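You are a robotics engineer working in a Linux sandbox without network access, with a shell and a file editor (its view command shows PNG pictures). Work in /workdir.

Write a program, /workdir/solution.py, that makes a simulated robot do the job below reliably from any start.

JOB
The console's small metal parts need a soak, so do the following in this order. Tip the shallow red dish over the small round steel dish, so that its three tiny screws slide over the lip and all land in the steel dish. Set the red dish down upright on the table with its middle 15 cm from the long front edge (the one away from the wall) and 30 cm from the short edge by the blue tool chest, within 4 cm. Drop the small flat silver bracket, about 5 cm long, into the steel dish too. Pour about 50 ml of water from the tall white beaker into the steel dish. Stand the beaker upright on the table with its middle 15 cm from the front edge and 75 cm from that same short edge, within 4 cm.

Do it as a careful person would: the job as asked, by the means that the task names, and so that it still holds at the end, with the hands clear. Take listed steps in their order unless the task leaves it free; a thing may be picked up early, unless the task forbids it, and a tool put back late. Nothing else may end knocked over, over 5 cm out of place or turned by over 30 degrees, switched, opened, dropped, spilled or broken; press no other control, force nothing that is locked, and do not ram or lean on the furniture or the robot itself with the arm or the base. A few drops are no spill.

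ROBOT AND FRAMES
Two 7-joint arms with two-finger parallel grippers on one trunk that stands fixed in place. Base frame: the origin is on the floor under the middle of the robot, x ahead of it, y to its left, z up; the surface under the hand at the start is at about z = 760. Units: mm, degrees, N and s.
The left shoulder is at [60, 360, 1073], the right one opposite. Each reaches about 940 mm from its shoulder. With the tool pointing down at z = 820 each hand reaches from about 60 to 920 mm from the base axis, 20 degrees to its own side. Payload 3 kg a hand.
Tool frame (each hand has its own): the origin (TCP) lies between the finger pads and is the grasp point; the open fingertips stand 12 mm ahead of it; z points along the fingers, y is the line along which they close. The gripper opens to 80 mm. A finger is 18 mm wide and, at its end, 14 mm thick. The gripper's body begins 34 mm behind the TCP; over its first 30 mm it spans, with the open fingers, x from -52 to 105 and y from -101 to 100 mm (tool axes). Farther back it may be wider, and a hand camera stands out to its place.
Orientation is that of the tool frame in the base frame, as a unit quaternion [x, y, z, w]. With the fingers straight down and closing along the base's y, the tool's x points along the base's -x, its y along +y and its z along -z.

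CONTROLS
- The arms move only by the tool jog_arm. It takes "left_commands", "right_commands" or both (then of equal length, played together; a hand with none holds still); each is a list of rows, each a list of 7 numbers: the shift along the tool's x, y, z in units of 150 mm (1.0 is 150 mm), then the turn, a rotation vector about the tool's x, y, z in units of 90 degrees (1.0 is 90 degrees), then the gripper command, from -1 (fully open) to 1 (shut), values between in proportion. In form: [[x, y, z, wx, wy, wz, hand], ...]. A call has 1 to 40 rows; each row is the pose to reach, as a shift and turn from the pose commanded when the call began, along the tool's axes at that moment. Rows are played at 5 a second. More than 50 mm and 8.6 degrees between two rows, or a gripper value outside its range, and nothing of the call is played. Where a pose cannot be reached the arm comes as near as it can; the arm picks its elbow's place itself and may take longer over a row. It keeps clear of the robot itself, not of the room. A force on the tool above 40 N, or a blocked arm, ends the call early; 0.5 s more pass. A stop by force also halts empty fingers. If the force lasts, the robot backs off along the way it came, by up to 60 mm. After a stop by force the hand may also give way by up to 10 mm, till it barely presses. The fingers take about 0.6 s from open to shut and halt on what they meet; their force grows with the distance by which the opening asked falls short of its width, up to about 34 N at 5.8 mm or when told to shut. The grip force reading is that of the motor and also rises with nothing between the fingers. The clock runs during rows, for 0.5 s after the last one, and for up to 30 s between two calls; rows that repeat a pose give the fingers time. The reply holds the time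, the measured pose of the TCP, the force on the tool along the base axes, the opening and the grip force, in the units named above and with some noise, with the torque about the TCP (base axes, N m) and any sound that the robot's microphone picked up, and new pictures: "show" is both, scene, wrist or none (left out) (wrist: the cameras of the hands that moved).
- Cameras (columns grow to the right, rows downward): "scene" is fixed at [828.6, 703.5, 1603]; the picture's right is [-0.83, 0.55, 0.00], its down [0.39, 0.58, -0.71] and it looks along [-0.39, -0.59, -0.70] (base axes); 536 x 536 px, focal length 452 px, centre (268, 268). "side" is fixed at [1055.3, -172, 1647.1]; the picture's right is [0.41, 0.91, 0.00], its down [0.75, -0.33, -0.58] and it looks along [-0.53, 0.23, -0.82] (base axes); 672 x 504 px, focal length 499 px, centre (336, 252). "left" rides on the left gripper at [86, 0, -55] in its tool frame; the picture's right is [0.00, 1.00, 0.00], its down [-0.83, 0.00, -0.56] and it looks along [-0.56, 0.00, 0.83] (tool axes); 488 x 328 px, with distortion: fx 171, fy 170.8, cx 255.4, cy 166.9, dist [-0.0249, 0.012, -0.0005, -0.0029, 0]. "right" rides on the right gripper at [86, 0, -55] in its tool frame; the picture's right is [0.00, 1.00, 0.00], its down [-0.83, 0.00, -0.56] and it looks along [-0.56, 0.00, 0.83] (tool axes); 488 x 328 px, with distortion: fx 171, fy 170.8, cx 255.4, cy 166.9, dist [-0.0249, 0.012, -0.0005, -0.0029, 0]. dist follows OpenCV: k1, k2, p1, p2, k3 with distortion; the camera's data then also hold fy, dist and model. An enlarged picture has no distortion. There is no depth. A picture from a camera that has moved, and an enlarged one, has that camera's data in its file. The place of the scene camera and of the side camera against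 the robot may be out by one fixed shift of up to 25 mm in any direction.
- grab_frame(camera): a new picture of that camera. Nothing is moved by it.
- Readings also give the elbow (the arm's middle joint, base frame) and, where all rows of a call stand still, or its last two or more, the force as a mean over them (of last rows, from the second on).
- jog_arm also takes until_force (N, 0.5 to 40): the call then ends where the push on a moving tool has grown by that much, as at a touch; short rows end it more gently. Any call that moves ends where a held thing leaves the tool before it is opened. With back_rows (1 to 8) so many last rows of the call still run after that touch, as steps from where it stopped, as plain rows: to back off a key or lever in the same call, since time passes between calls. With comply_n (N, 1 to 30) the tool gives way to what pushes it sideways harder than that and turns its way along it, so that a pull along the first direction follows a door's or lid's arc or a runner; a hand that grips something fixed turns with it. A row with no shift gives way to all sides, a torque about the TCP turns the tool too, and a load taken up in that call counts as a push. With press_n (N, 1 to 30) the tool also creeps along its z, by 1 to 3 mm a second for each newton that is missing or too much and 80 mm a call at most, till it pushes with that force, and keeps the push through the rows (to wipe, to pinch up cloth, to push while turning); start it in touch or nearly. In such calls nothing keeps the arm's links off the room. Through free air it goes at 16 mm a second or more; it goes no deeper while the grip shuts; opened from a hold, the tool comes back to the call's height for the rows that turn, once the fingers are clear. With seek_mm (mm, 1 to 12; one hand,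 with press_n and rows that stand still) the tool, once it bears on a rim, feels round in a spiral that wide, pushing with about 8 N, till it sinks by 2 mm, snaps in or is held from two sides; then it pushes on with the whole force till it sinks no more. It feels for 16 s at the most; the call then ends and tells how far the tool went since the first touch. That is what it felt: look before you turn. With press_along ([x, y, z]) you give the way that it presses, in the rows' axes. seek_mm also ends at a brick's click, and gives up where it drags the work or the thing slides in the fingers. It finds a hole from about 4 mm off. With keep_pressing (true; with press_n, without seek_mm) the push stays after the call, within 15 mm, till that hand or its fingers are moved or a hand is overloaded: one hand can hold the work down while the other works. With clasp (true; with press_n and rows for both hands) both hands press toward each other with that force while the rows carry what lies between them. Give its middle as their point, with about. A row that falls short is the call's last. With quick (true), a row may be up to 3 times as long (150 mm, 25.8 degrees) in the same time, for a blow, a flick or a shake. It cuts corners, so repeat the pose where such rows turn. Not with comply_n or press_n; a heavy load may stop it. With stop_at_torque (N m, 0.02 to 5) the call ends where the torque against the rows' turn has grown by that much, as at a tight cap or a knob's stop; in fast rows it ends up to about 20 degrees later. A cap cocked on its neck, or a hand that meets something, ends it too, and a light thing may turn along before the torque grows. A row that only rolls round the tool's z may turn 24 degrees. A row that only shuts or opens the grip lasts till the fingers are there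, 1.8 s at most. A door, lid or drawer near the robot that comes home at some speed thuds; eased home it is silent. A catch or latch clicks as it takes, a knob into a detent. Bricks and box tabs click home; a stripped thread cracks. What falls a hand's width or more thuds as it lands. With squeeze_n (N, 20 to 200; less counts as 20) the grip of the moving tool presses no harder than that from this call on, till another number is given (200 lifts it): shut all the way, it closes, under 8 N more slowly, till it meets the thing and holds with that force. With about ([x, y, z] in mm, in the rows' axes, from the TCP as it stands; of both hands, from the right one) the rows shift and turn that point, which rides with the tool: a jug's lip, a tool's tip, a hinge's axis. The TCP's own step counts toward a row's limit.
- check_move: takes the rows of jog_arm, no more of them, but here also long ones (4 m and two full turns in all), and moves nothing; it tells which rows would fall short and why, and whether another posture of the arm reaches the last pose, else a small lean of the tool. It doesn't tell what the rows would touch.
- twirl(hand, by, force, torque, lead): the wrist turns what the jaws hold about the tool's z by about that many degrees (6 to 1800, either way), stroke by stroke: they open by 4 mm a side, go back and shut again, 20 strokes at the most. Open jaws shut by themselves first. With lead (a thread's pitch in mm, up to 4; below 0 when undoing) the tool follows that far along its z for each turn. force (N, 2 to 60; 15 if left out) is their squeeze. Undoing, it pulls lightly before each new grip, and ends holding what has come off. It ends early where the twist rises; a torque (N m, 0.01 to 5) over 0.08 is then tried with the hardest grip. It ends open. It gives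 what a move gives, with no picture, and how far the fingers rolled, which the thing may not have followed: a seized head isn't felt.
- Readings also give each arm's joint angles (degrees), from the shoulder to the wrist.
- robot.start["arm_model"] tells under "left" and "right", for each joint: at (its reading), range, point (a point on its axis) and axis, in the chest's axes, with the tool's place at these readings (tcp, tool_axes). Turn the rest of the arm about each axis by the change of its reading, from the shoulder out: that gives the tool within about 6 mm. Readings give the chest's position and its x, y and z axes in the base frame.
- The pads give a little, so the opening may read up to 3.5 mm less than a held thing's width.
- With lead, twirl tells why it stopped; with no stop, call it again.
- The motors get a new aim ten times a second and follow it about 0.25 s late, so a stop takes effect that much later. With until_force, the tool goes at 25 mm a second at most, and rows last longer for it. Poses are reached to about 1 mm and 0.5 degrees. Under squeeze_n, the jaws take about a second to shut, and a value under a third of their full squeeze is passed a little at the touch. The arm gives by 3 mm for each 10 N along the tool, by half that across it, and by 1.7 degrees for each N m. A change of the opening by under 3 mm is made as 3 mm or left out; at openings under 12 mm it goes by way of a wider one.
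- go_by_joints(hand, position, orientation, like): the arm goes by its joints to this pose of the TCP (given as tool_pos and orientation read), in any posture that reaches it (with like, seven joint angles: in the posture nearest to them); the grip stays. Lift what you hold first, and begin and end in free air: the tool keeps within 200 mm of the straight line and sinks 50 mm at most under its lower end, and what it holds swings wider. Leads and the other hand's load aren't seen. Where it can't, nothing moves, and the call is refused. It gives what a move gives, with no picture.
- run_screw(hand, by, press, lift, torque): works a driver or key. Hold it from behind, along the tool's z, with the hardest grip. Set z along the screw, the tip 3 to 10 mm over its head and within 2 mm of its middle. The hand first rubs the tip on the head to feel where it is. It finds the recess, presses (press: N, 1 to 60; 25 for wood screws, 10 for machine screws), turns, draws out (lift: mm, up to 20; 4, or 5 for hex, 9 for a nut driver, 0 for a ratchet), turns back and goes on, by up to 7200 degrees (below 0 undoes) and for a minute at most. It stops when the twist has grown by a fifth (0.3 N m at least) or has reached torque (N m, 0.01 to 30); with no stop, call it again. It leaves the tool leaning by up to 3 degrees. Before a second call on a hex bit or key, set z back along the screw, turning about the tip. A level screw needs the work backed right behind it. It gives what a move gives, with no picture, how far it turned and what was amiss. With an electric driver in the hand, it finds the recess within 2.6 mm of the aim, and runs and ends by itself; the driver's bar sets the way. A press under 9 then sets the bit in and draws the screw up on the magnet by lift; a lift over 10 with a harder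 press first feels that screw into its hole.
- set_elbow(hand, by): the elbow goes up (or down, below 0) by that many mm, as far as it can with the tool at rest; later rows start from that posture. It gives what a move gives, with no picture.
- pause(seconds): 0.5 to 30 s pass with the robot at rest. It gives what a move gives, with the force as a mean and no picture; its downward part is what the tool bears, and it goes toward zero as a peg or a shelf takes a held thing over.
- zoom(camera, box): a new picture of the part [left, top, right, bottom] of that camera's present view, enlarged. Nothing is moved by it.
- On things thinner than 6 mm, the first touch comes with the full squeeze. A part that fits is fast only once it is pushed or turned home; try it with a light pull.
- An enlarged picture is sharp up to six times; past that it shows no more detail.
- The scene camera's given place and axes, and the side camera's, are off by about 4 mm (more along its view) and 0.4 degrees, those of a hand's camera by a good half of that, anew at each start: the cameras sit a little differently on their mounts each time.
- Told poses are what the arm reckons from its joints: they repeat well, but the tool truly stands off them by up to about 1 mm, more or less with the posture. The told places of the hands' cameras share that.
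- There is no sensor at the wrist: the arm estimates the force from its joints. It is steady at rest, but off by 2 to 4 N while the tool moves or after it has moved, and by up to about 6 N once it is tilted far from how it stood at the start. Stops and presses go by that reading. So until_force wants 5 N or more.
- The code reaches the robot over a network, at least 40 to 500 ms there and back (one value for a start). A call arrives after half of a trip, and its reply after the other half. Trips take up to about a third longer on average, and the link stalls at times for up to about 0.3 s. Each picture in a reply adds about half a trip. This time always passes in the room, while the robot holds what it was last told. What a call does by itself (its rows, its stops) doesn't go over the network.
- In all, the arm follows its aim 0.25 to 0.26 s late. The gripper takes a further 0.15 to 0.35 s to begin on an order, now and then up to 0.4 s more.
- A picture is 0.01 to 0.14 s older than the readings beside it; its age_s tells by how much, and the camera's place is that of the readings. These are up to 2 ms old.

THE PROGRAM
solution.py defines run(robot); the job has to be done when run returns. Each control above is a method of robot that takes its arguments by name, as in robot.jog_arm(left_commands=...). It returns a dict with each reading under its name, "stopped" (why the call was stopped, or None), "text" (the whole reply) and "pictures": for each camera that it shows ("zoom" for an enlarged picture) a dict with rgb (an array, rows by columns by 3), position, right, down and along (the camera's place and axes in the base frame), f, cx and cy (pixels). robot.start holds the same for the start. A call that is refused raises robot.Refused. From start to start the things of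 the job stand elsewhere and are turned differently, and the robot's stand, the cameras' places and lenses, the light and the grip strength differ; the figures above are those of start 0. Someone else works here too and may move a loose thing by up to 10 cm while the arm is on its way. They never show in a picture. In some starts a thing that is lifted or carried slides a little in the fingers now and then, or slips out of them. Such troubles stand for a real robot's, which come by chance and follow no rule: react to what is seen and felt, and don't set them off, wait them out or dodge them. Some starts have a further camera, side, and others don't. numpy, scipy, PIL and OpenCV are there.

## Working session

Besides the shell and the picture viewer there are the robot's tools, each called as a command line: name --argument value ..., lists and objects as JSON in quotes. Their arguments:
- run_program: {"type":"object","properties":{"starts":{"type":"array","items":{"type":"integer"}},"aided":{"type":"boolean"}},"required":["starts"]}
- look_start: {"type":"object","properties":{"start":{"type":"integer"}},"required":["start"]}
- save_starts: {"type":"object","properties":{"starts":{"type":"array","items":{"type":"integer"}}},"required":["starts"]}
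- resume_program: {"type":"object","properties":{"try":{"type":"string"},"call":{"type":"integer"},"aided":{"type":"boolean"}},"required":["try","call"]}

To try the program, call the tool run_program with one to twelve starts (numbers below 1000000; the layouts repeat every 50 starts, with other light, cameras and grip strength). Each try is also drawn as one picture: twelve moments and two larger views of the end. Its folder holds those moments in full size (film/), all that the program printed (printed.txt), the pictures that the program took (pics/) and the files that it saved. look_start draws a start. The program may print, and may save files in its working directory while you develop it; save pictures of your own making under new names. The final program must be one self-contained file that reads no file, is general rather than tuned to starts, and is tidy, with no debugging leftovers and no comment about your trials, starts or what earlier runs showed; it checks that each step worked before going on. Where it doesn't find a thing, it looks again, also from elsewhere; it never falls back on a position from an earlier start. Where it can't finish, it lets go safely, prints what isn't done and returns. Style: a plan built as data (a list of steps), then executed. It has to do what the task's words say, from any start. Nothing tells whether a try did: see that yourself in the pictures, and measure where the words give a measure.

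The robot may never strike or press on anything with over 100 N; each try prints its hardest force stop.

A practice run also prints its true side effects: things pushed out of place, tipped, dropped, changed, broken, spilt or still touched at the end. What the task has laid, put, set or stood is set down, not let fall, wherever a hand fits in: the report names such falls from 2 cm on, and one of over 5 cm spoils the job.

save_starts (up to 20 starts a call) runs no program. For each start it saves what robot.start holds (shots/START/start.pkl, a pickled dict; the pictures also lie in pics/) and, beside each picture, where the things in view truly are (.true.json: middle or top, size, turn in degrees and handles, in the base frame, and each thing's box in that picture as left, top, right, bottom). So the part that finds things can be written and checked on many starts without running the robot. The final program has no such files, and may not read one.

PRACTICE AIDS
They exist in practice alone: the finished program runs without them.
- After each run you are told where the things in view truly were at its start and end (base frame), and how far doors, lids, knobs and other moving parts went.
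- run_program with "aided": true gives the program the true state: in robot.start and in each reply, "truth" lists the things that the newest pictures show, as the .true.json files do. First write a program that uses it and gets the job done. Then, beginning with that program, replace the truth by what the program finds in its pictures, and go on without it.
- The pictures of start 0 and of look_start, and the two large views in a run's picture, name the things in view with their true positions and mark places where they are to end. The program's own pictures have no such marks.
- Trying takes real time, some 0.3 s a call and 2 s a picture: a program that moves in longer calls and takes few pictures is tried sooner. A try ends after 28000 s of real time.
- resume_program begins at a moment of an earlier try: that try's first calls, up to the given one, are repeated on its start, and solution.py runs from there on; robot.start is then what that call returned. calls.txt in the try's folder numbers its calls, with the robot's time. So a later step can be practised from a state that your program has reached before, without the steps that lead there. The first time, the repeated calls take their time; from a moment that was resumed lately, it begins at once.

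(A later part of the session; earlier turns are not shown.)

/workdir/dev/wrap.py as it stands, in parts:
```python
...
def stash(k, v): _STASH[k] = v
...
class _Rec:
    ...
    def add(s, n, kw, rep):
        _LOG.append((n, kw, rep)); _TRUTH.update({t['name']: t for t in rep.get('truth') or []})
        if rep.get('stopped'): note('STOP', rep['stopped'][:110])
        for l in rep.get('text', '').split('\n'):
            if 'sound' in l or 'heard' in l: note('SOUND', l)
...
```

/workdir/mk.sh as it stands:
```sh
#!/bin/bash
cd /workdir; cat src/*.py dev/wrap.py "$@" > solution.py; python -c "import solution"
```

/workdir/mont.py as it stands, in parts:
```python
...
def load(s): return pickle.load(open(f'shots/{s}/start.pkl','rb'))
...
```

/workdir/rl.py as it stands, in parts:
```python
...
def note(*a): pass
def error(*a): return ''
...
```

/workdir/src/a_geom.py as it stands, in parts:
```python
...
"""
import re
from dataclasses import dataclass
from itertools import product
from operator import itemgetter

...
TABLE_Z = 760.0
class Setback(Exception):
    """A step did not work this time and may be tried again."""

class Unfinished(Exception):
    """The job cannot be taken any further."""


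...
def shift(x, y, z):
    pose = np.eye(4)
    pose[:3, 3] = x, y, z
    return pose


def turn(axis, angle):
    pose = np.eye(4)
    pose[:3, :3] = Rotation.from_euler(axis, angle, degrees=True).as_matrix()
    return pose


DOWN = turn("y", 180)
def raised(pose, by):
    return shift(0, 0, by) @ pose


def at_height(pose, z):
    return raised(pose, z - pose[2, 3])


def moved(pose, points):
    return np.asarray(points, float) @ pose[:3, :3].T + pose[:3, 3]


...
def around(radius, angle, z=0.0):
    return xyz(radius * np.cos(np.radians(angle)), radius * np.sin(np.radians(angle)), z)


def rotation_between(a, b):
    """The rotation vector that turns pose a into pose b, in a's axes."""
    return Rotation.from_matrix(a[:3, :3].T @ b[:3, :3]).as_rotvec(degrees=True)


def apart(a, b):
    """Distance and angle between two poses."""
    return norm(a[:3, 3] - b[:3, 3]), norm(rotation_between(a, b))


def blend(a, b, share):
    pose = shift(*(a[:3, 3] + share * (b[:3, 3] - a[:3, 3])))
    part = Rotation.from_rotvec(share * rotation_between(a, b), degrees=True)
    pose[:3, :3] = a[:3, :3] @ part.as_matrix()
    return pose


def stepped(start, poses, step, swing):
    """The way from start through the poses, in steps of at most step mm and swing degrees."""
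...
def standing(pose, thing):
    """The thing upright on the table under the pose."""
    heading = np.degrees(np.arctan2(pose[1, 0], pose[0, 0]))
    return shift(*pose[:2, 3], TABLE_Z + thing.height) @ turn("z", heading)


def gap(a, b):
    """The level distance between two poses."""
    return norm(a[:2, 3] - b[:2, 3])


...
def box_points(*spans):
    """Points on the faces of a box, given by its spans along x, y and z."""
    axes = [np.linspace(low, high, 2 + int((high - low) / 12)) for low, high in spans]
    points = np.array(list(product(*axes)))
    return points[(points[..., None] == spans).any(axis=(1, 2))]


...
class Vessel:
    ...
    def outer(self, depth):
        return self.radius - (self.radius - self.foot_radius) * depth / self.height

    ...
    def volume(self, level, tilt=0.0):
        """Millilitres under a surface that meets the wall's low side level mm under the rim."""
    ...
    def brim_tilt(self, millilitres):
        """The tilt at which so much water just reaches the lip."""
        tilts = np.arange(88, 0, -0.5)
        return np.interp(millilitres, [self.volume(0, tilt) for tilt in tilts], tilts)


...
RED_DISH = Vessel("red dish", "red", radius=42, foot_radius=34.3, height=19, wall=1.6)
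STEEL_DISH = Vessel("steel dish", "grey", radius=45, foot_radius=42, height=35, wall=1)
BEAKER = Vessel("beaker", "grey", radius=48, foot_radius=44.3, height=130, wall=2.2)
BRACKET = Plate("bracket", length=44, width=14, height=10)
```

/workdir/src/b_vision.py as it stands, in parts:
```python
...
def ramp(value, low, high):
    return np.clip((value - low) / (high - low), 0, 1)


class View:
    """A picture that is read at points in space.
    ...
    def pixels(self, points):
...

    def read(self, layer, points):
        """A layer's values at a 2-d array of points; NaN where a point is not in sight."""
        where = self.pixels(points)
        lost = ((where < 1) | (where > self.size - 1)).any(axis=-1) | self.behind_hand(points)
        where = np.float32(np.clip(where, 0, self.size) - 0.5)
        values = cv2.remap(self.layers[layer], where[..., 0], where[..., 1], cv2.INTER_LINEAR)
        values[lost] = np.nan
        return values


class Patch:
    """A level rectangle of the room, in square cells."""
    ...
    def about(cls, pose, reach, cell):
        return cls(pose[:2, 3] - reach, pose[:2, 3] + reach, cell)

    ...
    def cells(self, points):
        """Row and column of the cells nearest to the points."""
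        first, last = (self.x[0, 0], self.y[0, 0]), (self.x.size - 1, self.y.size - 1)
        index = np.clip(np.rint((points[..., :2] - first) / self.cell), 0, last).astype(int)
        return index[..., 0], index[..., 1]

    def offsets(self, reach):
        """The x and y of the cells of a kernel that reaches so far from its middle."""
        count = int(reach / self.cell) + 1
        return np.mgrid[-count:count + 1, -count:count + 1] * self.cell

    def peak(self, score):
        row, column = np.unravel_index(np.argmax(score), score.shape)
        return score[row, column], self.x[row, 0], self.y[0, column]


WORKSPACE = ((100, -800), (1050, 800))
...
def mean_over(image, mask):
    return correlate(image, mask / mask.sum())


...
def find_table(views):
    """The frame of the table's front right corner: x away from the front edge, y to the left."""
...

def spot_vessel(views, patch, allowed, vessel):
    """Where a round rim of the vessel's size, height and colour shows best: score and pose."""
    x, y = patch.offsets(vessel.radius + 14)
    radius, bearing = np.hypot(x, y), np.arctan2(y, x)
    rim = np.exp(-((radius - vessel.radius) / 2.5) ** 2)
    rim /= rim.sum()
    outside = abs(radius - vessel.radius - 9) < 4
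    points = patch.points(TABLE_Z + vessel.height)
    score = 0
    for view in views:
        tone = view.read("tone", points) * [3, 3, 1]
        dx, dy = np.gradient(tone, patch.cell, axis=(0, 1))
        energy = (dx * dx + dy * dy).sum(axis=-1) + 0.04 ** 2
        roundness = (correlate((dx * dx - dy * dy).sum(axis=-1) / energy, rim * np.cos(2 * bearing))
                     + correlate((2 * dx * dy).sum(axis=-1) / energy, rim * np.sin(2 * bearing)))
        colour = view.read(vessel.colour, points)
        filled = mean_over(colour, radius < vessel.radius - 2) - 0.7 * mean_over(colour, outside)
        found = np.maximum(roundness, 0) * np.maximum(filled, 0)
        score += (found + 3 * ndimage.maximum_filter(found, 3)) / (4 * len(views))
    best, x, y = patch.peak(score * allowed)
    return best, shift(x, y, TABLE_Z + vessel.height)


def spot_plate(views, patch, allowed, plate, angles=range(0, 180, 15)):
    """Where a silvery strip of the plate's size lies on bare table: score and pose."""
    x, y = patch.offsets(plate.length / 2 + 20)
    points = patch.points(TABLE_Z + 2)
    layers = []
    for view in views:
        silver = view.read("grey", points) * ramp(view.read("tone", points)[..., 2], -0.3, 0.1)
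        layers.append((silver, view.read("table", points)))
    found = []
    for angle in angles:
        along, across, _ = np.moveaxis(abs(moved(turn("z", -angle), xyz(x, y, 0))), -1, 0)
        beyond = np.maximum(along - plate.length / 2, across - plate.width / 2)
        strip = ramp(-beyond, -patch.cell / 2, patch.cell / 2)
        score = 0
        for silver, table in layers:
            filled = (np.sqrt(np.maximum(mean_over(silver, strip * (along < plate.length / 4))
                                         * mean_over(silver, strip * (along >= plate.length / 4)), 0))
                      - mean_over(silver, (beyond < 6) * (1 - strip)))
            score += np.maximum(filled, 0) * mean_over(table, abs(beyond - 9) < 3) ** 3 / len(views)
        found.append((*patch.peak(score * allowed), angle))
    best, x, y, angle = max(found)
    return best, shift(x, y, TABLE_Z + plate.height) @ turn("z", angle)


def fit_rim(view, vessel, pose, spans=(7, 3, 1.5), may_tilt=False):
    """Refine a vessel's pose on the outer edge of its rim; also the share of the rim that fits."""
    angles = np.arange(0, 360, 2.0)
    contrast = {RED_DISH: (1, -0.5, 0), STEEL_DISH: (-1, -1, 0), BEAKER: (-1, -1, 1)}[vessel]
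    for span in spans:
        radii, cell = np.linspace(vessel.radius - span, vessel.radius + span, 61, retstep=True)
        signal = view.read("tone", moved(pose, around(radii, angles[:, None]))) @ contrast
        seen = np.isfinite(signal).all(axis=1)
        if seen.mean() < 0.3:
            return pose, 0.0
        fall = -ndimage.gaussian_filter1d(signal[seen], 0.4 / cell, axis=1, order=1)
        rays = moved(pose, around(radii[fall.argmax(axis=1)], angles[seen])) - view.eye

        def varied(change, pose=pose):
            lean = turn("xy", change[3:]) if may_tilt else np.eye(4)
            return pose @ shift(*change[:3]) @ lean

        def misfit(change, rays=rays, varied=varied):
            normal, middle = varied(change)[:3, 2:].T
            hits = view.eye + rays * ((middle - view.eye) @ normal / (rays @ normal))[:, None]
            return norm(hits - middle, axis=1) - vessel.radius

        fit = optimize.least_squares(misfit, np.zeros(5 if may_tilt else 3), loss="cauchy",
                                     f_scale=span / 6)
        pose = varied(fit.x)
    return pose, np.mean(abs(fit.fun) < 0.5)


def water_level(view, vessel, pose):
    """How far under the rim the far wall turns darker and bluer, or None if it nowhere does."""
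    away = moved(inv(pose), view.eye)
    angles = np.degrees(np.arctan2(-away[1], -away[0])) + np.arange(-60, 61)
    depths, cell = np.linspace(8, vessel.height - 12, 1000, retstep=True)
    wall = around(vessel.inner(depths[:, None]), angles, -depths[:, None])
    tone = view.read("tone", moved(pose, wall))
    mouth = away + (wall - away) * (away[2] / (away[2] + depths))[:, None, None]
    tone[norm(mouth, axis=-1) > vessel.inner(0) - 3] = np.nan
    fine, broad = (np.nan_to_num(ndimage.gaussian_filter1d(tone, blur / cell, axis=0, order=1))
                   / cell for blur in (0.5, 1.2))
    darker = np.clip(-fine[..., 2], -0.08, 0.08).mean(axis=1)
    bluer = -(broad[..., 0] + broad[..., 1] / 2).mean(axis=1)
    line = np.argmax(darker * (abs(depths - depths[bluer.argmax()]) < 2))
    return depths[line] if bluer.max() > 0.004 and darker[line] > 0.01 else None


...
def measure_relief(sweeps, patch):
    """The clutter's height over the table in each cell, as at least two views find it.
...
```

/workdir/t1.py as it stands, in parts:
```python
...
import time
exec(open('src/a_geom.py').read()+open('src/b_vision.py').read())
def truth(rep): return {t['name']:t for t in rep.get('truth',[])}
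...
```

View /workdir/v/a.png

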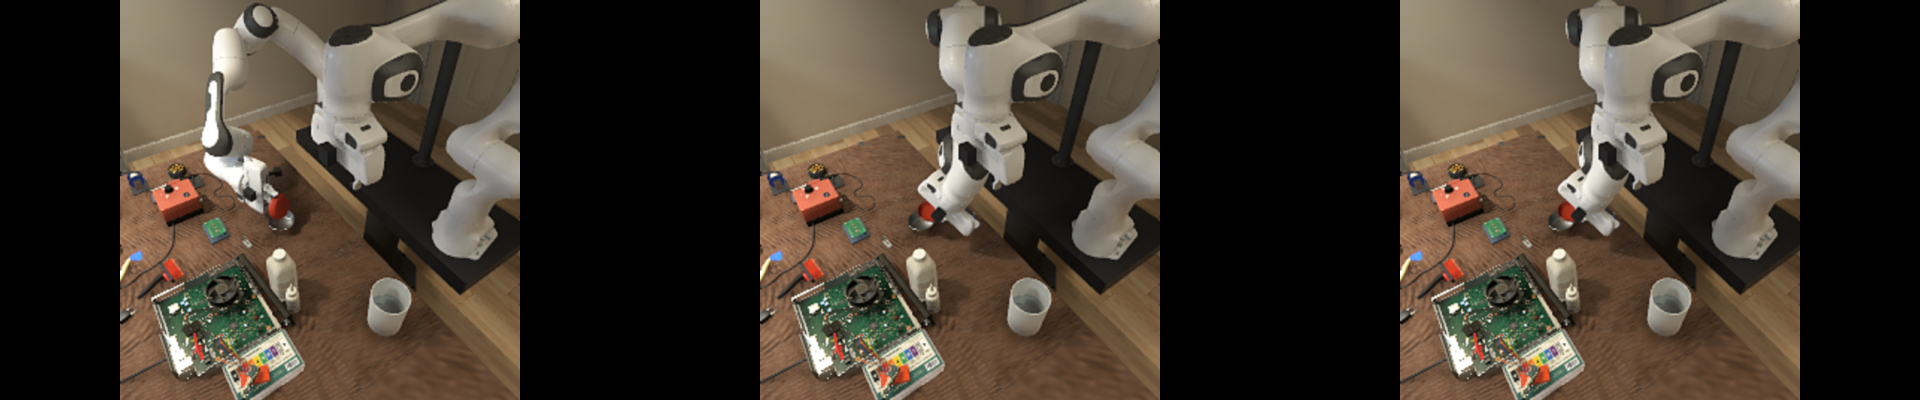

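```bash
cd /workdir && python - <<'E'
s=open('src/b_vision.py').read()
i=s.index('def fit_rim'); j=s.index('def water_level')
s=s[:i]+'''def fit_rim(view, vessel, posed, values):
    """Fit the values of a vessel's pose posed(*values) to the outer edge of its rim.

    Returns the values and the share of the visible rim that agrees with them.
    """
    angles = np.arange(0, 360, 2.0)
    contrast = {RED_DISH: (1, -0.5, 0), STEEL_DISH: (-1, -1, 0), BEAKER: (-1, -1, 1)}[vessel]

    def misfit(values):
        normal, middle = posed(*values)[:3, 2:].T
        hits = view.eye + rays * ((middle - view.eye) @ normal / (rays @ normal))[:, None]
        return norm(hits - middle, axis=1) - vessel.radius

    for span in (10, 6, 3, 1.5):
        pose = posed(*values)
        radii, cell = np.linspace(vessel.radius - span, vessel.radius + span, 61, retstep=True)
        signal = view.read("tone", moved(pose, around(radii, angles[:, None]))) @ contrast
        seen = np.isfinite(signal).all(axis=1)
        if seen.mean() < 0.25:
            return values, 0.0
        fall = -ndimage.gaussian_filter1d(signal[seen], 0.4 / cell, axis=1, order=1)
        rays = moved(pose, around(radii[fall.argmax(axis=1)], angles[seen])) - view.eye
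        values = optimize.least_squares(misfit, values, loss="cauchy", f_scale=span / 6).x
    return values, np.mean(abs(misfit(values)) < 0.5)


'''+s[j:]
s=s.replace('''    def read(self, layer, points):''','''    def blank_out(self, points):
        """Take the outline of the points out of sight."""
        outline = cv2.convexHull(np.int32(np.clip(self.pixels(points), -5000, 5000)))
        inside = cv2.fillConvexPoly(np.zeros(self.size[::-1], np.uint8), outline, 1) > 0
        for layer in self.layers.values():
            layer[inside] = np.nan

    def read(self, layer, points):''')
s=s.replace('''def spot_vessel(views, patch, allowed, vessel):''','''def best_views(scores):
    """The mean of the three best views' scores in each cell."""
    return np.sort(scores, axis=0)[-3:].mean(axis=0)


def spot_vessel(views, patch, allowed, vessel):''')
s=s.replace('''    score = 0
    for view in views:
        tone = view.read("tone", points) * [3, 3, 1]''','''    scores = []
    for view in views:
        tone = view.read("tone", points) * [3, 3, 1]''')
s=s.replace('''        score += (found + 3 * ndimage.maximum_filter(found, 3)) / (4 * len(views))
    best, x, y = patch.peak(score * allowed)''','''        scores.append((found + 3 * ndimage.maximum_filter(found, 3)) / 4)
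    best, x, y = patch.peak(best_views(scores) * allowed)''')
s=s.replace('''        score = 0
        for silver, table in layers:''','''        scores = []
        for silver, table in layers:''')
s=s.replace('''            score += np.maximum(filled, 0) * mean_over(table, abs(beyond - 9) < 3) ** 3 / len(views)
        found.append((*patch.peak(score * allowed), angle))''','''            scores.append(np.maximum(filled, 0) * mean_over(table, abs(beyond - 9) < 3) ** 3)
        found.append((*patch.peak(best_views(scores) * allowed), angle))''')
open('src/b_vision.py','w').write(s)
E
cat > src/c_hand.py <<'E'


# ---------------------------------------------------------------- the hands

CAMERA = shift(86, 0, -55)
HAND_BODY = np.vstack([
    box_points((-26, 26), (-101, 101), (-100, -35)),    # gripper
    box_points((-52, -26), (-20, 20), (-100, -35)),     # its connector
    box_points((26, 105), (-22, 22), (-110, -46)),      # camera
    *(around(radius, np.arange(0, 360, 6), z)           # wrist links, to whichever side they stand
      for radius, z in product((50, 70, 90, 110, 130), (-155, -205, -255))),
])


def camera_at(eye, heading, pitch):
    """The tool pose that puts its camera at eye; with more pitch it looks more steeply down."""
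    return shift(*eye) @ turn("z", heading) @ DOWN @ turn("y", pitch) @ inv(CAMERA)


class Hand:
    """One arm with its gripper and camera.

    pose is what the tool was last told. seat is the pose of its load in the tool frame, and
    parallax the shift by which the camera sees the load off that seat.
    """

    def __init__(self, robot, side):
        self.robot, self.side, self.reply = robot, side, robot.start
        self.outward = 1 if side == "left" else -1
        self.shoulder = np.array([60, 360 * self.outward, 1073])
        self.rest = shift(450, 480 * self.outward, 1140) @ turn("z", -85 * self.outward) @ DOWN
        self.pose = self.measured()
        self.aperture = 80.0
        self.load = self.seat = self.parallax = None

    def reading(self, name):
        return self.reply[f"{self.side}_{name}"]

    def measured(self):
        pose = shift(*self.reading("tool_pos"))
        pose[:3, :3] = Rotation.from_quat(self.reading("orientation")).as_matrix()
        return pose

    def hull(self, aperture=None):
        """Points on the hand and its load in the tool frame, leaving out the fingertips."""
        half = (aperture or self.reading("opening")) / 2 + 17
        parts = [HAND_BODY, box_points((-9, 9), (-half, half), (-35, -2))]
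        if self.load:
            parts.append(moved(self.seat, self.load.outline()))
        return np.vstack(parts)

    def strain(self, pose):
        """By how many mm the pose stretches or folds the arm beyond what is easy."""
        wrist = moved(pose, (0, 0, -210)) - self.shoulder
        return max(norm(wrist) - 750, 340 - norm(wrist[:2]), 0)

    def commands(self, way):
        rows, last = [], np.zeros(3)
        for pose in way:
            short = rotation_between(self.pose, pose)
            long = short * (1 - 360 / max(norm(short), 1e-9))
            last = short if norm(short - last) <= norm(long - last) else long
            offset = moved(inv(self.pose), pose[:3, 3])
            rows.append(np.r_[offset / 150, last / 90, 1 - self.aperture / 40].tolist())
        return {f"{self.side}_commands": rows}

    def first_miss(self, way):
        """The index of the first pose of the way that the arm falls short of, or None."""
        try:
            text = self.robot.check_move(**self.commands(way))["text"]
        except self.robot.Refused:
            return 0
        if "every row is in reach" in text:
            return None
        return min(map(int, re.findall(r"rows? (\d+)", text)), default=1) - 1

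    def play(self, rows, **options):
        """Go through the poses at five a second; returns why the arm stopped early, or None."""
        for first in range(0, len(rows), 40):
            part = rows[first:first + 40]
            self.reply = self.robot.jog_arm(**self.commands(part), **options)
            distance, angle = apart(part[-1], self.measured())
            on_track = not self.reply["stopped"] and distance < 4 and angle < 1.5
            self.pose = blend(part[-1], self.measured(), 0.3 if on_track else 1)
            if self.reply["stopped"]:
                break
        if self.load and self.reading("opening") < 0.8:
            raise Setback(f"the {self.load.name} left the fingers")
        return self.reply["stopped"]

    def move(self, *poses, step=40.0, swing=8.0):
        stopped = self.play(stepped(self.pose, poses, step, swing))
        if stopped:
            raise Setback(stopped)

    def feel(self, pose, slack):
        """Move gently until something is touched; whether the pose is then within slack."""
        for force in (6, 8):
            self.play(stepped(self.pose, [pose], 4, 2), until_force=force)
            if apart(self.pose, pose)[0] < slack:
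                return True
        return False

    def grip(self, aperture):
        self.aperture = aperture
        self.play([self.pose] * 3)
        return self.reading("opening")

    def look(self):
        picture = self.robot.grab_frame(camera=self.side)["pictures"][self.side]
        return View(picture, self.measured(), self.reading("opening"))

    def zoom(self, view, points):
        """An enlarged view of where the points lie in this camera's present view."""
        where = view.pixels(points)
        low = np.clip(where.min(axis=0) - 8, 0, view.size - 30)
        high = np.clip(where.max(axis=0) + 8, low + 30, view.size)
        reply = self.robot.zoom(camera=self.side, box=np.r_[low, high].astype(int).tolist())
        return View(reply["pictures"]["zoom"], view.tool, view.opening)

    def look_at_load(self):
        view = self.look()
        return self.zoom(view, moved(view.tool @ self.seat, self.load.outline() * 1.15))

    def check_seat(self):
        """Follow a vessel that has slid or swung between the pads; returns the view of it."""
        view = self.look_at_load()

        def posed(slide, swing):
            return view.tool @ self.parallax @ shift(0, 0, slide) @ turn("y", swing) @ self.seat

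        starts = product((0, 10), (0, 12, -12))
        fits = [fit_rim(view, self.load, posed, start) for start in starts]
        (slide, swing), share = max(fits, key=lambda fit: fit[1] - norm(fit[0]) / 100)
        note("seat", share, slide, swing, error(self.load, view.tool @ self.seat), self.reading("opening"))
        if share < 0.3:
            raise Setback(f"the {self.load.name} is not seen in the fingers")
        self.seat = shift(0, 0, slide) @ turn("y", swing) @ self.seat
        return view


# ---------------------------------------------------------------- the bench

MARGINS = (5, 10, 15, 20, 30)
Option = namedtuple("Option", "cost way choice", defaults=[None])


class Bench:
    """What is known of the table and the things on it, and the hands' ways among them."""

    def __init__(self, robot):
        self.hands = {side: Hand(robot, side) for side in ("right", "left")}
        self.patch = Patch(*WORKSPACE, 5.0)
        self.relief = np.full((self.patch.x.size, self.patch.y.size), 200.0)
        self.table = None
        self.places = {}
        self.lost = set()
        self.failed_grasps = []
        self.water = None

    def other(self, hand):
        return next(other for other in self.hands.values() if other is not hand)

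    def footprint(self, thing, extra):
        local = moved(inv(self.places[thing]), self.patch.points(0))
        x, y, _ = np.moveaxis(abs(local), -1, 0)
        if isinstance(thing, Vessel):
            return np.hypot(x, y) < thing.radius + extra
        return (x < thing.length / 2 + extra) & (y < thing.width / 2 + extra)

    def covers(self, leave_out=None):
        """For each margin, the heights above which a point keeps that far from everything."""
        heights = self.relief
        for thing in self.places.keys() - {leave_out}:
            heights = np.maximum(heights, self.footprint(thing, 1) * thing.height)
        return {margin: TABLE_Z + 0.6 * margin + ndimage.grey_dilation(
            heights, footprint=np.hypot(*self.patch.offsets(margin)) <= margin + 1)
            for margin in MARGINS}

    def lift_needed(self, cover, hull, poses):
        """By how much the poses have to rise for the hull to stay above the cover."""
        points = np.vstack([moved(pose, hull) for pose in poses])
        return (cover[self.patch.cells(points)] - points[:, 2]).max()

    def awkwardness(self, hand, covers, hull, poses):
        """A cost that grows as the poses crowd the clutter, strain the arm or twist the wrist."""
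        crowding = sum(ramp(self.lift_needed(cover, hull, poses), 0, 6) * (15 / margin) ** 1.5
                       for margin, cover in covers.items())
        return crowding + max(map(hand.strain, poses)) / 15 + apart(poses[0], DOWN)[1] / 90

    def routes(self, hand, goal, cover):
        """Ways up, across and down to the goal that stay above the cover, lowest first."""
        start, hull = hand.pose, hand.hull()
        level = max(start[2, 3], goal[2, 3])
        ends = at_height(start, level), at_height(goal, level)
        across = np.cross((0, 0, 1), goal[:3, 3] - start[:3, 3]) / max(gap(start, goal), 1)
        spins = (0, 180) if apart(start, goal)[1] > 80 else (0,)
        found = []
        for aside, spin in product((0, 70, -70, 140, -140), spins):
            via = shift(*aside * across) @ blend(*ends, 0.5)
            via[:3, :3] = turn("z", spin)[:3, :3] @ via[:3, :3]
            way = [ends[0], via, ends[1]]
            lift = max(self.lift_needed(cover, hull, stepped(ends[0], way, 20, 10)), 0)
            cost = lift + abs(aside) / 4 + apart(via, DOWN)[1] / 10 + hand.strain(via)
            found.append(Option(cost, [*(raised(pose, lift) for pose in way), goal]))
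        return [option.way for option in sorted(found, key=attrgetter("cost"))]

    def approach(self, hand, options):
        """Go to the first pose of the cheapest option whose way is in reach; returns the option."""
        cover = self.covers()[20]
        pace = {"step": 22, "swing": 6} if hand.load else {}
        for rank, option in enumerate(sorted(options, key=attrgetter("cost"))[:60]):
            for route in self.routes(hand, option.way[0], cover)[:3]:
                miss = hand.first_miss(route + option.way[1:])
                if miss is None:
                    if rank: note("  rank", rank, option.cost, min(o.cost for o in options))
                    hand.move(*route, **pace)
                    return option
                if miss >= len(route):
                    break
        raise OutOfReach(f"the {hand.side} hand finds no clear way within its reach")

    def withdraw(self, hand):
        """Take an empty hand to its rest, from where it overlooks the middle of the table."""
        if apart(hand.pose, hand.rest)[0] > 10:
            self.approach(hand, [Option(0, [hand.rest])])
            hand.grip(80)

    def allowed(self, thing, patch):
        """The cells where the thing may be: on the table and not where another vessel is."""
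        points = patch.points(TABLE_Z)
        free = (moved(inv(self.table), points)[..., :2] > 10).all(axis=-1)
        for other, pose in self.places.items():
            if other is not thing and isinstance(other, Vessel):
                free &= norm(points[..., :2] - pose[:2, 3], axis=-1) > other.radius
        return free

    def without_loads(self, view):
        for hand in self.hands.values():
            if hand.load:
                view.blank_out(moved(hand.pose @ hand.seat, hand.load.outline() * 1.05))
        return view

    def sight(self, hand, thing):
        """Look for the thing near its last place without moving; the close view of it, or None."""
        wide = self.without_loads(hand.look())
        patch = Patch.about(self.places[thing], 200, 2.0)
        score, pose = spot(thing)([wide], patch, self.allowed(thing, patch), thing)
        first = score
        if score < 0.05:
            note("sight", hand.side, thing.name, first)
            return None
        close = hand.zoom(wide, moved(pose, around(52, np.arange(0, 360, 30))))
        close = self.without_loads(close)
        if isinstance(thing, Vessel):
            middle, score = fit_rim(close, thing, shift, pose[:3, 3])
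            scale = (pose[2, 3] - close.eye[2]) / (middle[2] - close.eye[2])
            pose = shift(*close.eye + scale * (middle - close.eye))
            found = score > 0.4 and abs(scale - 1) < 0.08
        else:
            patch = Patch.about(pose, 55, 0.5)
            score, pose = spot_plate([close], patch, True, thing, range(0, 180, 2))
            if apart(pose, self.places[thing])[1] > 90:
                pose = pose @ turn("z", 180)
            found, scale = score > 0.15, 1
        note("sight", hand.side, thing.name, first, score, scale, pose[:2, 3], error(thing, pose))
        if found:
            self.places[thing] = pose
            self.lost.discard(thing)
        return close if found else None

    def confirm(self, thing, lookers, within):
        """Make sure that the thing still is where it was last seen."""
        before = self.places[thing]
        if not any(self.sight(hand, thing) for hand in lookers):
            self.lost.add(thing)
            raise Setback(f"the {thing.name} is no longer seen at its place")
        if max(apart(before, self.places[thing])) > within:
            self.lost.add(thing)
            raise Setback(f"the {thing.name} has moved")

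    def inspect(self, hand, thing):
        """The close view of the thing from above its last place, from higher up if need be."""
        for height in (230, 330, 430):
            above = raised(self.places[thing], height)[:3, 3]
            options = []
            for heading, (pitch, back) in product(range(-90, 91, 30), LOOKS_DOWN):
                pose = camera_at(above - around(back, heading), heading, pitch)
                cost = back + hand.strain(pose) + apart(hand.pose, pose)[1] / 5
                options.append(Option(cost, [pose]))
            self.approach(hand, options)
            view = self.sight(hand, thing)
            if view:
                return view
        self.lost.add(thing)
        raise Setback(f"the {thing.name} is not to be seen")


LOOKS_DOWN = ((18, 0), (5, 40), (-5, 140), (-15, 260))


def spot(thing):
    return spot_vessel if isinstance(thing, Vessel) else spot_plate
E
cat > src/d_job.py <<'E'


# ---------------------------------------------------------------- taking hold

Grasp = namedtuple("Grasp", "cost tool seat aperture")


def rim_grasps(vessel):
    """Pinches of the wall, with the tool's pose in the vessel's frame.

    In the seat, x points to the lip that is poured over: opposite the fingers on a shallow
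    vessel, and on a deep one beside them, where its weight hardly turns it between the pads.
    """
    deep = vessel.height > vessel.radius
    for heading, side, pitch in product(range(-150, 151, 15), (1, -1), (0, -10, -20, 12, 25)):
        depth = 24 - 0.42 * abs(pitch) if deep else -1 - 0.1 * abs(pitch)
        pinch = shift(0, side * (vessel.outer(max(depth, 0)) - 1.4), -depth)
        lip = turn("z", 0 if deep else -90 * side)

        def leaning(angle):
            return pinch @ turn("x", -side * angle) @ DOWN @ turn("y", pitch)

        seat = inv(leaning(vessel.flare)) @ lip
        for steeper in (0,) if deep else (4, 10):
            tool = turn("z", heading) @ leaning(vessel.flare - steeper)
            yield Grasp(abs(pitch) / 15 + steeper / 5, tool, seat, 30 if deep else 18)


def plate_grasps(plate):
    """Grips across or along the plate, with the fingertips just above the table."""
    for heading, pitch, roll in product((0, 90, 180, 270), (0, 20, -20), (0, 6, -6)):
        width = plate.length if heading % 180 else plate.width
        tool = turn("z", heading) @ turn("x", roll) @ DOWN @ turn("y", pitch)
        tips = moved(tool, list(product((-9, 9), (-width / 2 - 20, width / 2 + 20), (12,))))
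        tool = raised(tool, 1 - plate.height - tips[:, 2].min())
        cost = width / 40 + abs(pitch) / 20 + abs(roll) * width / 60
        yield Grasp(cost, tool, inv(tool), width + 18)


def hover(bench, hand, thing):
    """Go above the thing, turned for the best grasp within reach; returns that grasp."""
    covers, options = bench.covers(thing), []
    for grasp in (rim_grasps if isinstance(thing, Vessel) else plate_grasps)(thing):
        pose = bench.places[thing] @ grasp.tool
        near = pose @ shift(0, 0, -30)
        failures = sum(max(apart(pose, failed)) < 20 for failed in bench.failed_grasps)
        cost = grasp.cost + 3 * failures
        cost += bench.awkwardness(hand, covers, hand.hull(grasp.aperture), [near, pose])
        options.append(Option(cost, [raised(near, 55), near, pose], grasp))
    option = bench.approach(hand, options)
    note("grasp", hand.side, option.cost, option.choice.aperture, Rotation.from_matrix((option.way[-1] @ DOWN)[:3, :3]).as_euler("ZXY", degrees=True))
    return option.choice


def pick_up(bench, side, thing):
    """Take hold of the thing and lift it, unless it is held already; returns the hand."""
    hand = bench.hands[side]
    for holder in (hand, bench.other(hand)):
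        if holder.load is thing:
            return holder
    try:
        bench.withdraw(bench.other(hand))
        grasp = hover(bench, hand, thing)
    except OutOfReach:
        bench.withdraw(hand)
        hand = bench.other(hand)
        grasp = hover(bench, hand, thing)
    hand.grip(grasp.aperture)
    bench.confirm(thing, [hand], within=12)
    pose = bench.places[thing] @ grasp.tool
    hand.move(pose @ shift(0, 0, grasp.tool[2, 3] - 26), step=15)
    bench.confirm(thing, [hand], within=7)
    if not hand.feel(pose, 3.5):
        bench.failed_grasps.append(pose)
        raise Setback(f"the hand met something on its way down to the {thing.name}")
    width = hand.grip(0)
    note("shut", width, hand.pose[:3, 3], hand.reading("force"), hand.reading("joint angles"))
    if width < 1:
        bench.lost.add(thing)
        raise Setback(f"the fingers missed the {thing.name}")
    hand.load, hand.seat = thing, grasp.seat
    del bench.places[thing]
    if isinstance(thing, Vessel):
        view = hand.look_at_load()
        offset, share = fit_rim(
            view, thing, lambda *offset: view.tool @ shift(*offset) @ inv(grasp.tool), (0, 0, 0))
        note("parallax", offset, share)
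        hand.parallax = shift(*offset)
        if thing is BEAKER: gauge(hand)
    hand.move(raised(hand.pose, 12), step=4)
    if isinstance(thing, Vessel):
        hand.check_seat()
    return hand


def let_go(bench, hand):
    """Open the fingers a little and draw them back."""
    hand.load = None
    hand.grip(min(hand.reading("opening") + 14, 80))
    hand.move(hand.pose @ shift(0, 0, -50), step=12)


# ---------------------------------------------------------------- tilting a vessel

def tilting_way(bench, hand, into, heading, tilts, cover):
    """Tool poses that tilt the load with its lip over a vessel, each as low as the cover allows."""
    hull, way = hand.hull(), []
    lip = bench.places[into] @ turn("z", heading) @ shift(-10, 0, 0)
    for tilt in tilts:
        pose = lip @ turn("y", tilt) @ shift(-hand.load.radius, 0, 0) @ inv(hand.seat)
        way.append(raised(pose, bench.lift_needed(cover, hull, [pose])))
    return way


def bring_over(bench, hand, into, full_tilt):
    """Carry the upright load's lip over a vessel, from a side with room to tilt; its heading."""
    covers, options = bench.covers(), []
    lookout = moved(inv(bench.places[into]), bench.other(hand).pose[:3, 3])
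    for heading in range(-180, 180, 15):
        way = tilting_way(bench, hand, into, heading, np.linspace(0, full_tilt, 9), covers[10])
        way[0] = raised(way[0], 6)
        lip = moved(way[-1] @ hand.seat, (hand.load.radius, 0, 0))
        cost = lip[2] / 4 + bench.awkwardness(hand, covers, HAND_BODY, way)
        options.append(Option(cost, way, heading))
    heading = bench.approach(hand, options).choice
    note("heading", heading)
    return heading


def tilt(bench, hand, into, heading, tilts):
    hand.move(*tilting_way(bench, hand, into, heading, tilts, bench.covers()[10]), step=25)


def gauge(hand):
    """The millilitres in the held, upright vessel."""
    view = hand.check_seat()
    level = water_level(view, hand.load, view.tool @ hand.parallax @ hand.seat)
    if level is None:
        raise Setback(f"no water is seen in the {hand.load.name}")
    note("level", level, hand.load.volume(level))
    return hand.load.volume(level)


# ---------------------------------------------------------------- the steps

def survey(bench):
    """Find the table, the things of the job and the heights of the clutter."""
    views = []
    for hand, aside in product(bench.hands.values(), (130, 290, 450)):
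        bench.approach(hand, [Option(0, [camera_at((410, aside * hand.outward, 1260), 0, 20)])])
        views.append(hand.look())
    bench.table = find_table(views[1::3])
    if bench.table is None:
        raise Setback("the table's edges are not to be seen")
    note("table", bench.table[:2, 3], bench.table[1, 0], error("table", bench.table))
    sweeps = []
    for side, stations in (("left", range(670, 1111, 110)), ("right", range(610, 169, -110))):
        hand = bench.hands[side]
        sweeps.append([])
        for station in stations:
            eyes = [moved(bench.table, (depth, station, 420)) for depth in range(280, 99, -20)]
            poses = [camera_at(eye, 0, 12) for eye in eyes]
            bench.approach(hand, [Option(hand.strain(pose) + rank, [pose])
                                  for rank, pose in enumerate(poses)])
            sweeps[-1].append(hand.look())
        views += sweeps[-1]
    patch = Patch(*WORKSPACE, 2.5)
    relief = measure_relief(sweeps, bench.patch) * bench.allowed(None, bench.patch)
    for thing in (STEEL_DISH, BEAKER, RED_DISH, BRACKET):
        score, pose = spot(thing)(views, patch, bench.allowed(thing, patch), thing)
        rival = spot(thing)(views, patch, bench.allowed(thing, patch) & (norm(patch.points(0)[..., :2] - pose[:2, 3], axis=-1) > 50), thing)[0]
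        note("survey", thing.name, score, rival, pose[:2, 3], error(thing, pose))
        bench.places[thing] = pose
        relief[bench.footprint(thing, 12) & (relief < thing.height + 40)] = 0
    bench.relief = relief
    stash("relief", bench.relief)


def tip(bench, side, source, into):
    hand = pick_up(bench, side, source)
    bench.confirm(into, [bench.other(hand), hand], within=200)
    heading = bring_over(bench, hand, into, 110)
    hand.check_seat()
    tilt(bench, hand, into, heading, np.linspace(0, 56, 15))
    bench.confirm(into, [hand, bench.other(hand)], within=15)
    hand.check_seat()
    tilt(bench, hand, into, heading, [*np.linspace(56, 110, 28), 110, 110, 110])
    note("tipped", hand.pose[:3, 3], hand.reading("joint angles"))
    hand.check_seat()
    tilt(bench, hand, into, heading, np.linspace(105, 0, 18))
    bench.inspect(hand, into)


def set_down(bench, side, thing, where):
    hand = pick_up(bench, side, thing)
    goal = shift(*moved(bench.table, (*where, thing.height)))
    covers, hull, options = bench.covers(), hand.hull(), []
    for heading in range(0, 360, 15):
        pose = goal @ turn("z", heading) @ inv(hand.seat)
        cost = bench.awkwardness(hand, covers, hull, [raised(pose, 15)])
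        options.append(Option(cost, [raised(pose, 15), pose], heading))
    heading = bench.approach(hand, options).choice
    hand.check_seat()
    pose = goal @ turn("z", heading) @ inv(hand.seat)
    if not hand.feel(raised(pose, -3), 8):
        raise Setback(f"the {thing.name} met something above the table")
    note("down", hand.pose[2, 3] - pose[2, 3], hand.reading("force"))
    bench.places[thing] = goal
    let_go(bench, hand)
    bench.inspect(hand, thing)


def drop(bench, side, thing, into):
    hand = pick_up(bench, side, thing)
    covers, options = bench.covers(), []
    for heading in range(-120, 121, 15):
        tool = shift(0, 0, 16) @ turn("z", heading) @ DOWN
        pose = bench.places[into] @ tool
        cost = bench.awkwardness(hand, covers, HAND_BODY, [raised(pose, -18)])
        options.append(Option(cost, [raised(pose, 45), raised(pose, -18)], tool))
    tool = bench.approach(hand, options).choice
    bench.confirm(into, [hand, bench.other(hand)], within=15)
    pose = bench.places[into] @ tool
    hand.move(raised(pose, 8), step=15)
    bench.confirm(into, [hand, bench.other(hand)], within=8)
    hand.feel(raised(pose, -18 if hand.reading("opening") < 25 else 0), 4)
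    let_go(bench, hand)
    bench.inspect(hand, into)


def pour(bench, side, source, into, millilitres):
    hand = pick_up(bench, side, source)
    bench.confirm(into, [bench.other(hand), hand], within=200)
    bench.water = gauge(hand)
    heading = bring_over(bench, hand, into, source.brim_tilt(bench.water - millilitres) + 5)
    gauge(hand)
    first, last = source.brim_tilt(bench.water), source.brim_tilt(bench.water - millilitres)
    stash("pour", (len(_LOG) - 1, dict((t.name, p) for t, p in bench.places.items()), hand.seat, hand.parallax, heading, bench.table))
    tilt(bench, hand, into, heading, np.linspace(0, first - 8, 14))
    for looker in (hand, bench.other(hand)): bench.sight(looker, into)
    hand.check_seat()
    tilt(bench, hand, into, heading, [first - 6, first - 4, first - 3] + [last] * 20 + [first - 2, first - 8])
    note("poured", first, last, hand.pose[:3, 3], hand.reading("joint angles"))
    tilt(bench, hand, into, heading, np.linspace(first - 10, 0, 12))
    note("POURED", bench.water - gauge(hand))


def finish(bench):
    bench.inspect(bench.hands["left"], STEEL_DISH)
    for hand in bench.hands.values():
        bench.withdraw(hand)


def recover(bench):
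    """After a setback: draw the hands back, hold what they carry upright and find what is lost."""
    for hand in bench.hands.values():
        thing, hand.load = hand.load, None
        if thing and hand.grip(0) > 0.8:
            hand.load = thing
            held = hand.pose @ hand.seat
            level = at_height(standing(held, thing), held[2, 3]) @ inv(hand.seat)
            cover, hull = bench.covers()[20], hand.hull()
            hand.move(*(raised(pose, max(bench.lift_needed(cover, hull, [pose]), 0) + 40)
                        for pose in stepped(hand.pose, [level], 10, 5)), step=20)
            continue
        if thing:
            bench.places[thing] = standing(hand.pose @ hand.seat, thing)
            bench.lost.add(thing)
        if hand.pose[2, 3] < TABLE_Z + 180:
            let_go(bench, hand)
    for thing in list(bench.lost):
        free = [hand for hand in bench.hands.values() if not hand.load]
        hand = min(free, key=lambda hand: gap(hand.pose, bench.places[thing]))
        if len(free) == 2 or not bench.sight(hand, thing):
            bench.inspect(hand, thing)


PLAN = [
    ("look over the table", survey, {}),
    ("tip the screws into the steel dish", tip,
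     {"side": "right", "source": RED_DISH, "into": STEEL_DISH}),
    ("set the red dish down", set_down,
     {"side": "right", "thing": RED_DISH, "where": (150, 300)}),
    ("drop the bracket into the steel dish", drop,
     {"side": "right", "thing": BRACKET, "into": STEEL_DISH}),
    ("pour 50 ml into the steel dish", pour,
     {"side": "left", "source": BEAKER, "into": STEEL_DISH, "millilitres": 50}),
    ("stand the beaker on the table", set_down,
     {"side": "left", "thing": BEAKER, "where": (150, 750)}),
    ("take the hands away", finish, {}),
]


def run(robot):
    bench = Bench(robot)
    for words, step, arguments in PLAN:
        note("==", words)
        for attempt in range(4):
            try:
                if attempt:
                    recover(bench)
                step(bench, **arguments)
                break
            except Setback as setback:
                note("SETBACK", setback)
                print(f"{words}: {setback}")
        else:
            return
E
python - <<'E'
s=open('/workdir/src/a_geom.py').read()
s=s.replace("from operator import itemgetter","from operator import attrgetter").replace("import re\n","import re\nfrom collections import namedtuple\n")
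s=s.replace('''class Unfinished(Exception):''','''class OutOfReach(Setback):
    """A hand has no way to where it is wanted."""


class Unfinished(Exception):''')
s=s.replace('''    heading = np.degrees(np.arctan2(pose[1, 0], pose[0, 0]))
''','''    heading = 0 if isinstance(thing, Vessel) else np.degrees(np.arctan2(pose[1, 0], pose[0, 0]))
''')
open('/workdir/src/a_geom.py','w').write(s)
E
./mk.sh
```

```text
(no output)
```

run_program --starts '[0]' --aided true

```text
start 0: the program ran to its end; ended at 196 s after 148 calls; force stops 0; side effects: none; picture: runs/011_start0/film.png
truly, at the start (base frame, mm): screw dish middle [790.0, -140.0, 770.0], turned -90.0 degrees; steel rinse dish middle [513.0, 9.0, 778.0], turned -165.0 degrees; work table middle [830.0, 300.0, 383.0], turned -90.0 degrees; drive bracket middle [640.0, 10.0, 765.0], turned -82.0 degrees; water beaker middle [449.0, 449.0, 825.0], turned -136.0 degrees; alcohol bottle cap middle [624.0, 222.0, 924.0], turned -89.0 degrees; soldering station power key middle [740.0, -222.0, 846.0], slid to -0.0 (shut 0.0, open 2.0); flux bottle nozzle cap middle [630.0, 284.0, 857.0], turned -90.0 degrees; soldering iron lead middle [630.0, -256.0, 769.0]; temperature dial middle [782.0, -274.0, 853.0], turned to -120.0 degrees (shut -120.0, open 120.0); isopropyl alcohol bottle middle [624.0, 222.0, 844.0], turned -89.0 degrees; practice board middle [705.0, -95.0, 770.0], turned -90.0 degrees; soldering station middle [770.0, -250.0, 802.0], turned -90.0 degrees; flux bottle middle [630.0, 284.0, 803.0], turned -90.0 degrees; soldering iron middle [757.0, -365.0, 800.0], turned 0.0 degrees; console front cover middle [680.0, 201.0, 785.0], turned -90.0 degrees
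truly, at the end (base frame, mm): screw dish middle [472.0, -268.0, 770.0], turned -120.0 degrees; steel rinse dish middle [513.0, 9.0, 778.0], turned -165.0 degrees; work table middle [830.0, 300.0, 383.0], turned -90.0 degrees; drive bracket middle [640.0, 10.0, 765.0], turned -82.0 degrees; water beaker middle [449.0, 449.0, 825.0], turned -136.0 degrees; practice board middle [705.0, -95.0, 770.0], turned -90.0 degrees; console front cover middle [680.0, 201.0, 785.0], turned -90.0 degrees; cooling fan rotor middle [775.0, 163.0, 813.0], turned to -0.0 degrees (shut 0.0, open 360.0); isopropyl alcohol bottle middle [624.0, 222.0, 844.0], turned -89.0 degrees; alcohol bottle cap middle [624.0, 222.0, 924.0], turned -89.0 degrees; dusting brush middle [918.0, -9.0, 769.0], turned -81.0 degrees; keycap puller middle [891.0, 7.0, 780.0], turned -81.0 degrees; opened games console middle [824.0, 196.0, 794.0], turned -90.0 degrees; soldering station power key middle [740.0, -222.0, 846.0], slid to -0.0 (shut 0.0, open 2.0); soldering iron lead middle [630.0, -256.0, 769.0]; flux bottle middle [630.0, 284.0, 803.0], turned -90.0 degrees
truly, parts that move: soldering station power key slides from 0 (shut) to 2 (open) mm: -0 at the start, -0 to -0 on the way, -0 at the end; temperature dial turns from -120 (shut) to 120 (open) degrees: -120 at the start, -120 to -120 on the way, -120 at the end; cooling fan rotor turns from 0 (shut) to 360 (open) degrees: -0 at the start, -0 to -0 on the way, -0 at the end; near box latch turns from 0 (shut) to 90 (open) degrees: -0 at the start, -0 to -0 on the way, -0 at the end; resistor box lid turns from 0 (shut) to 105 (open) degrees: -0 at the start, -0 to -0 on the way, -0 at the end; brass wool slides from 0 (shut) to 12 (open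) mm: -0 at the start, -0 to -0 on the way, -0 at the end; fume extractor key slides from 0 (shut) to 2 (open) mm: -0 at the start, -0 to -0 on the way, -0 at the end
drop the bracket into the steel dish: the bracket has moved
drop the bracket into the steel dish: the bracket has moved
drop the bracket into the steel dish: the bracket has moved
drop the bracket into the steel dish: the bracket has moved
```

```bash
cd /workdir && cut -c1-170 runs/011*/notes.txt
```

```text
[0 0s] == look over the table
[18 14s] table [ 322.  -567.7] 0.00 err [12.   2.3]
[48 41s] survey steel dish 0.81 0.28 [515.   12.5] err [ 2.   3.5 -0.5] tilt 0/0
[48 41s] survey beaker 0.73 0.14 [452.5 455. ] err [3.5 6.  0. ] tilt 0/0
[48 41s] survey red dish 0.75 0.29 [ 792.5 -135. ] err [ 2.5  5.  -0.5] tilt 0/0
[48 41s] survey bracket 0.67 0.34 [642.5  10. ] err [2.5 0.  0. ] -8 deg tilt 0/0
[48 41s] == tip the screws into the steel dish
[53 80s] grasp right 4.22 18 [ 30.  -18.1  -0. ]
[56 82s] sight right red dish 0.73 0.90 0.99 [ 790.5 -139.7] err [ 0.5  0.3 -0.5] tilt 0/0
[59 84s] sight right red dish 0.50 0.85 0.98 [ 789.6 -139.9] err [-0.4  0.1 -0.5] tilt 0/0
[61 87s] shut 4.10 [ 770.  -104.8  780.2] [-0.1, -0.4, 3.8] [21.8, 58.9, 1.7, 71.2, -26.2, 50.2, 9.2]
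[63 87s] parallax [-2.   1.   3.1] 0.69
[66 89s] seat 0.56 -4.24 1.40 err [-0.2 -0.6 -1.5] tilt 4/3 3.80
[68 89s] sight left steel dish 0.52 0.99 1.01 [518.7   3.8] err [ 5.7 -5.2 -0.5] tilt 0/0
[70 98s] heading 120
[72 98s] seat 0.44 1.15 -1.45 err [ 1.  -0.4  2.6] tilt 0/1 3.80
[75 102s] sight right steel dish 0.32 0.98 0.99 [512.9   7.4] err [-0.1 -1.6 -0.5] tilt 0/0
[77 102s] seat 0.69 -1.31 1.65 err [0.2 0.5 2.2] tilt 56/56 3.80
[78 110s] tipped [505.4  20.3 900.7] [40.8, 54.7, 26.7, 86.1, -78.8, 122.4, -122.8]
[80 110s] seat 0.84 2.44 -1.33 err [-0.9  4.1 -0.7] tilt 110/110 3.80
[85 119s] sight right steel dish 0.80 0.97 0.99 [512.9   6.7] err [-0.1 -2.3 -0.5] tilt 0/0
[85 119s] == set the red dish down
[91 131s] seat 0.66 -0.63 -0.55 err [-0.2  0.6  1.4] tilt 0/0 3.80
[92 134s] STOP stopped in row 5 (right hand): the force on the tool changed by as much as was asked; the commanded pose now l
[92 134s] down 1.90 [0.3, -0.1, 2.1]
[98 139s] sight right red dish 0.92 0.96 0.99 [ 474.5 -269. ] err [ 2.5 -1.  -0.5] tilt 0/0
[98 139s] == drop the bracket into the steel dish
[100 143s] grasp right 1.70 32 [90.  0. -0.]
[103 144s] sight right bracket 0.33 0.32 1 [641.  10.] err [1. 0. 0.] 0 deg tilt 0/0
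[106 148s] sight right bracket 0.19 0.17 1 [644.  -10.5] err [  4.  -20.5   0. ] 2 deg tilt 0/0
[106 148s] SETBACK the bracket has moved
[112 155s] sight right bracket 0.66 0.69 1 [640.5  11.5] err [0.5 1.5 0. ] 0 deg tilt 0/0
[114 159s] grasp right 2.39 32 [98.  0. -0.]
[117 160s] sight right bracket 0.38 0.40 1 [640.5  11. ] err [0.5 1.  0. ] 0 deg tilt 0/0
[120 164s] sight right bracket 0.20 0.19 1 [644.  -10.5] err [  4.  -20.5   0. ] 2 deg tilt 0/0
[120 164s] SETBACK the bracket has moved
[126 171s] sight right bracket 0.66 0.68 1 [640.5  12. ] err [0.5 2.  0. ] 0 deg tilt 0/0
[128 175s] grasp right 2.39 32 [98.  0. -0.]
[131 176s] sight right bracket 0.39 0.41 1 [640.5  10.5] err [0.5 0.5 0. ] 0 deg tilt 0/0
[134 180s] sight right bracket 0.19 0.18 1 [644. -11.] err [  4. -21.   0.] 2 deg tilt 0/0
[134 180s] SETBACK the bracket has moved
[140 187s] sight right bracket 0.66 0.68 1 [640.5  12. ] err [0.5 2.  0. ] 0 deg tilt 0/0
[142 191s] grasp right 2.39 32 [98.  0. -0.]
[145 192s] sight right bracket 0.39 0.40 1 [640.5  11. ] err [0.5 1.  0. ] 0 deg tilt 0/0
[148 196s] sight right bracket 0.21 0.18 1 [644.  -10.5] err [  4.  -20.5   0. ] 2 deg tilt 0/0
[148 196s] SETBACK the bracket has moved
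```

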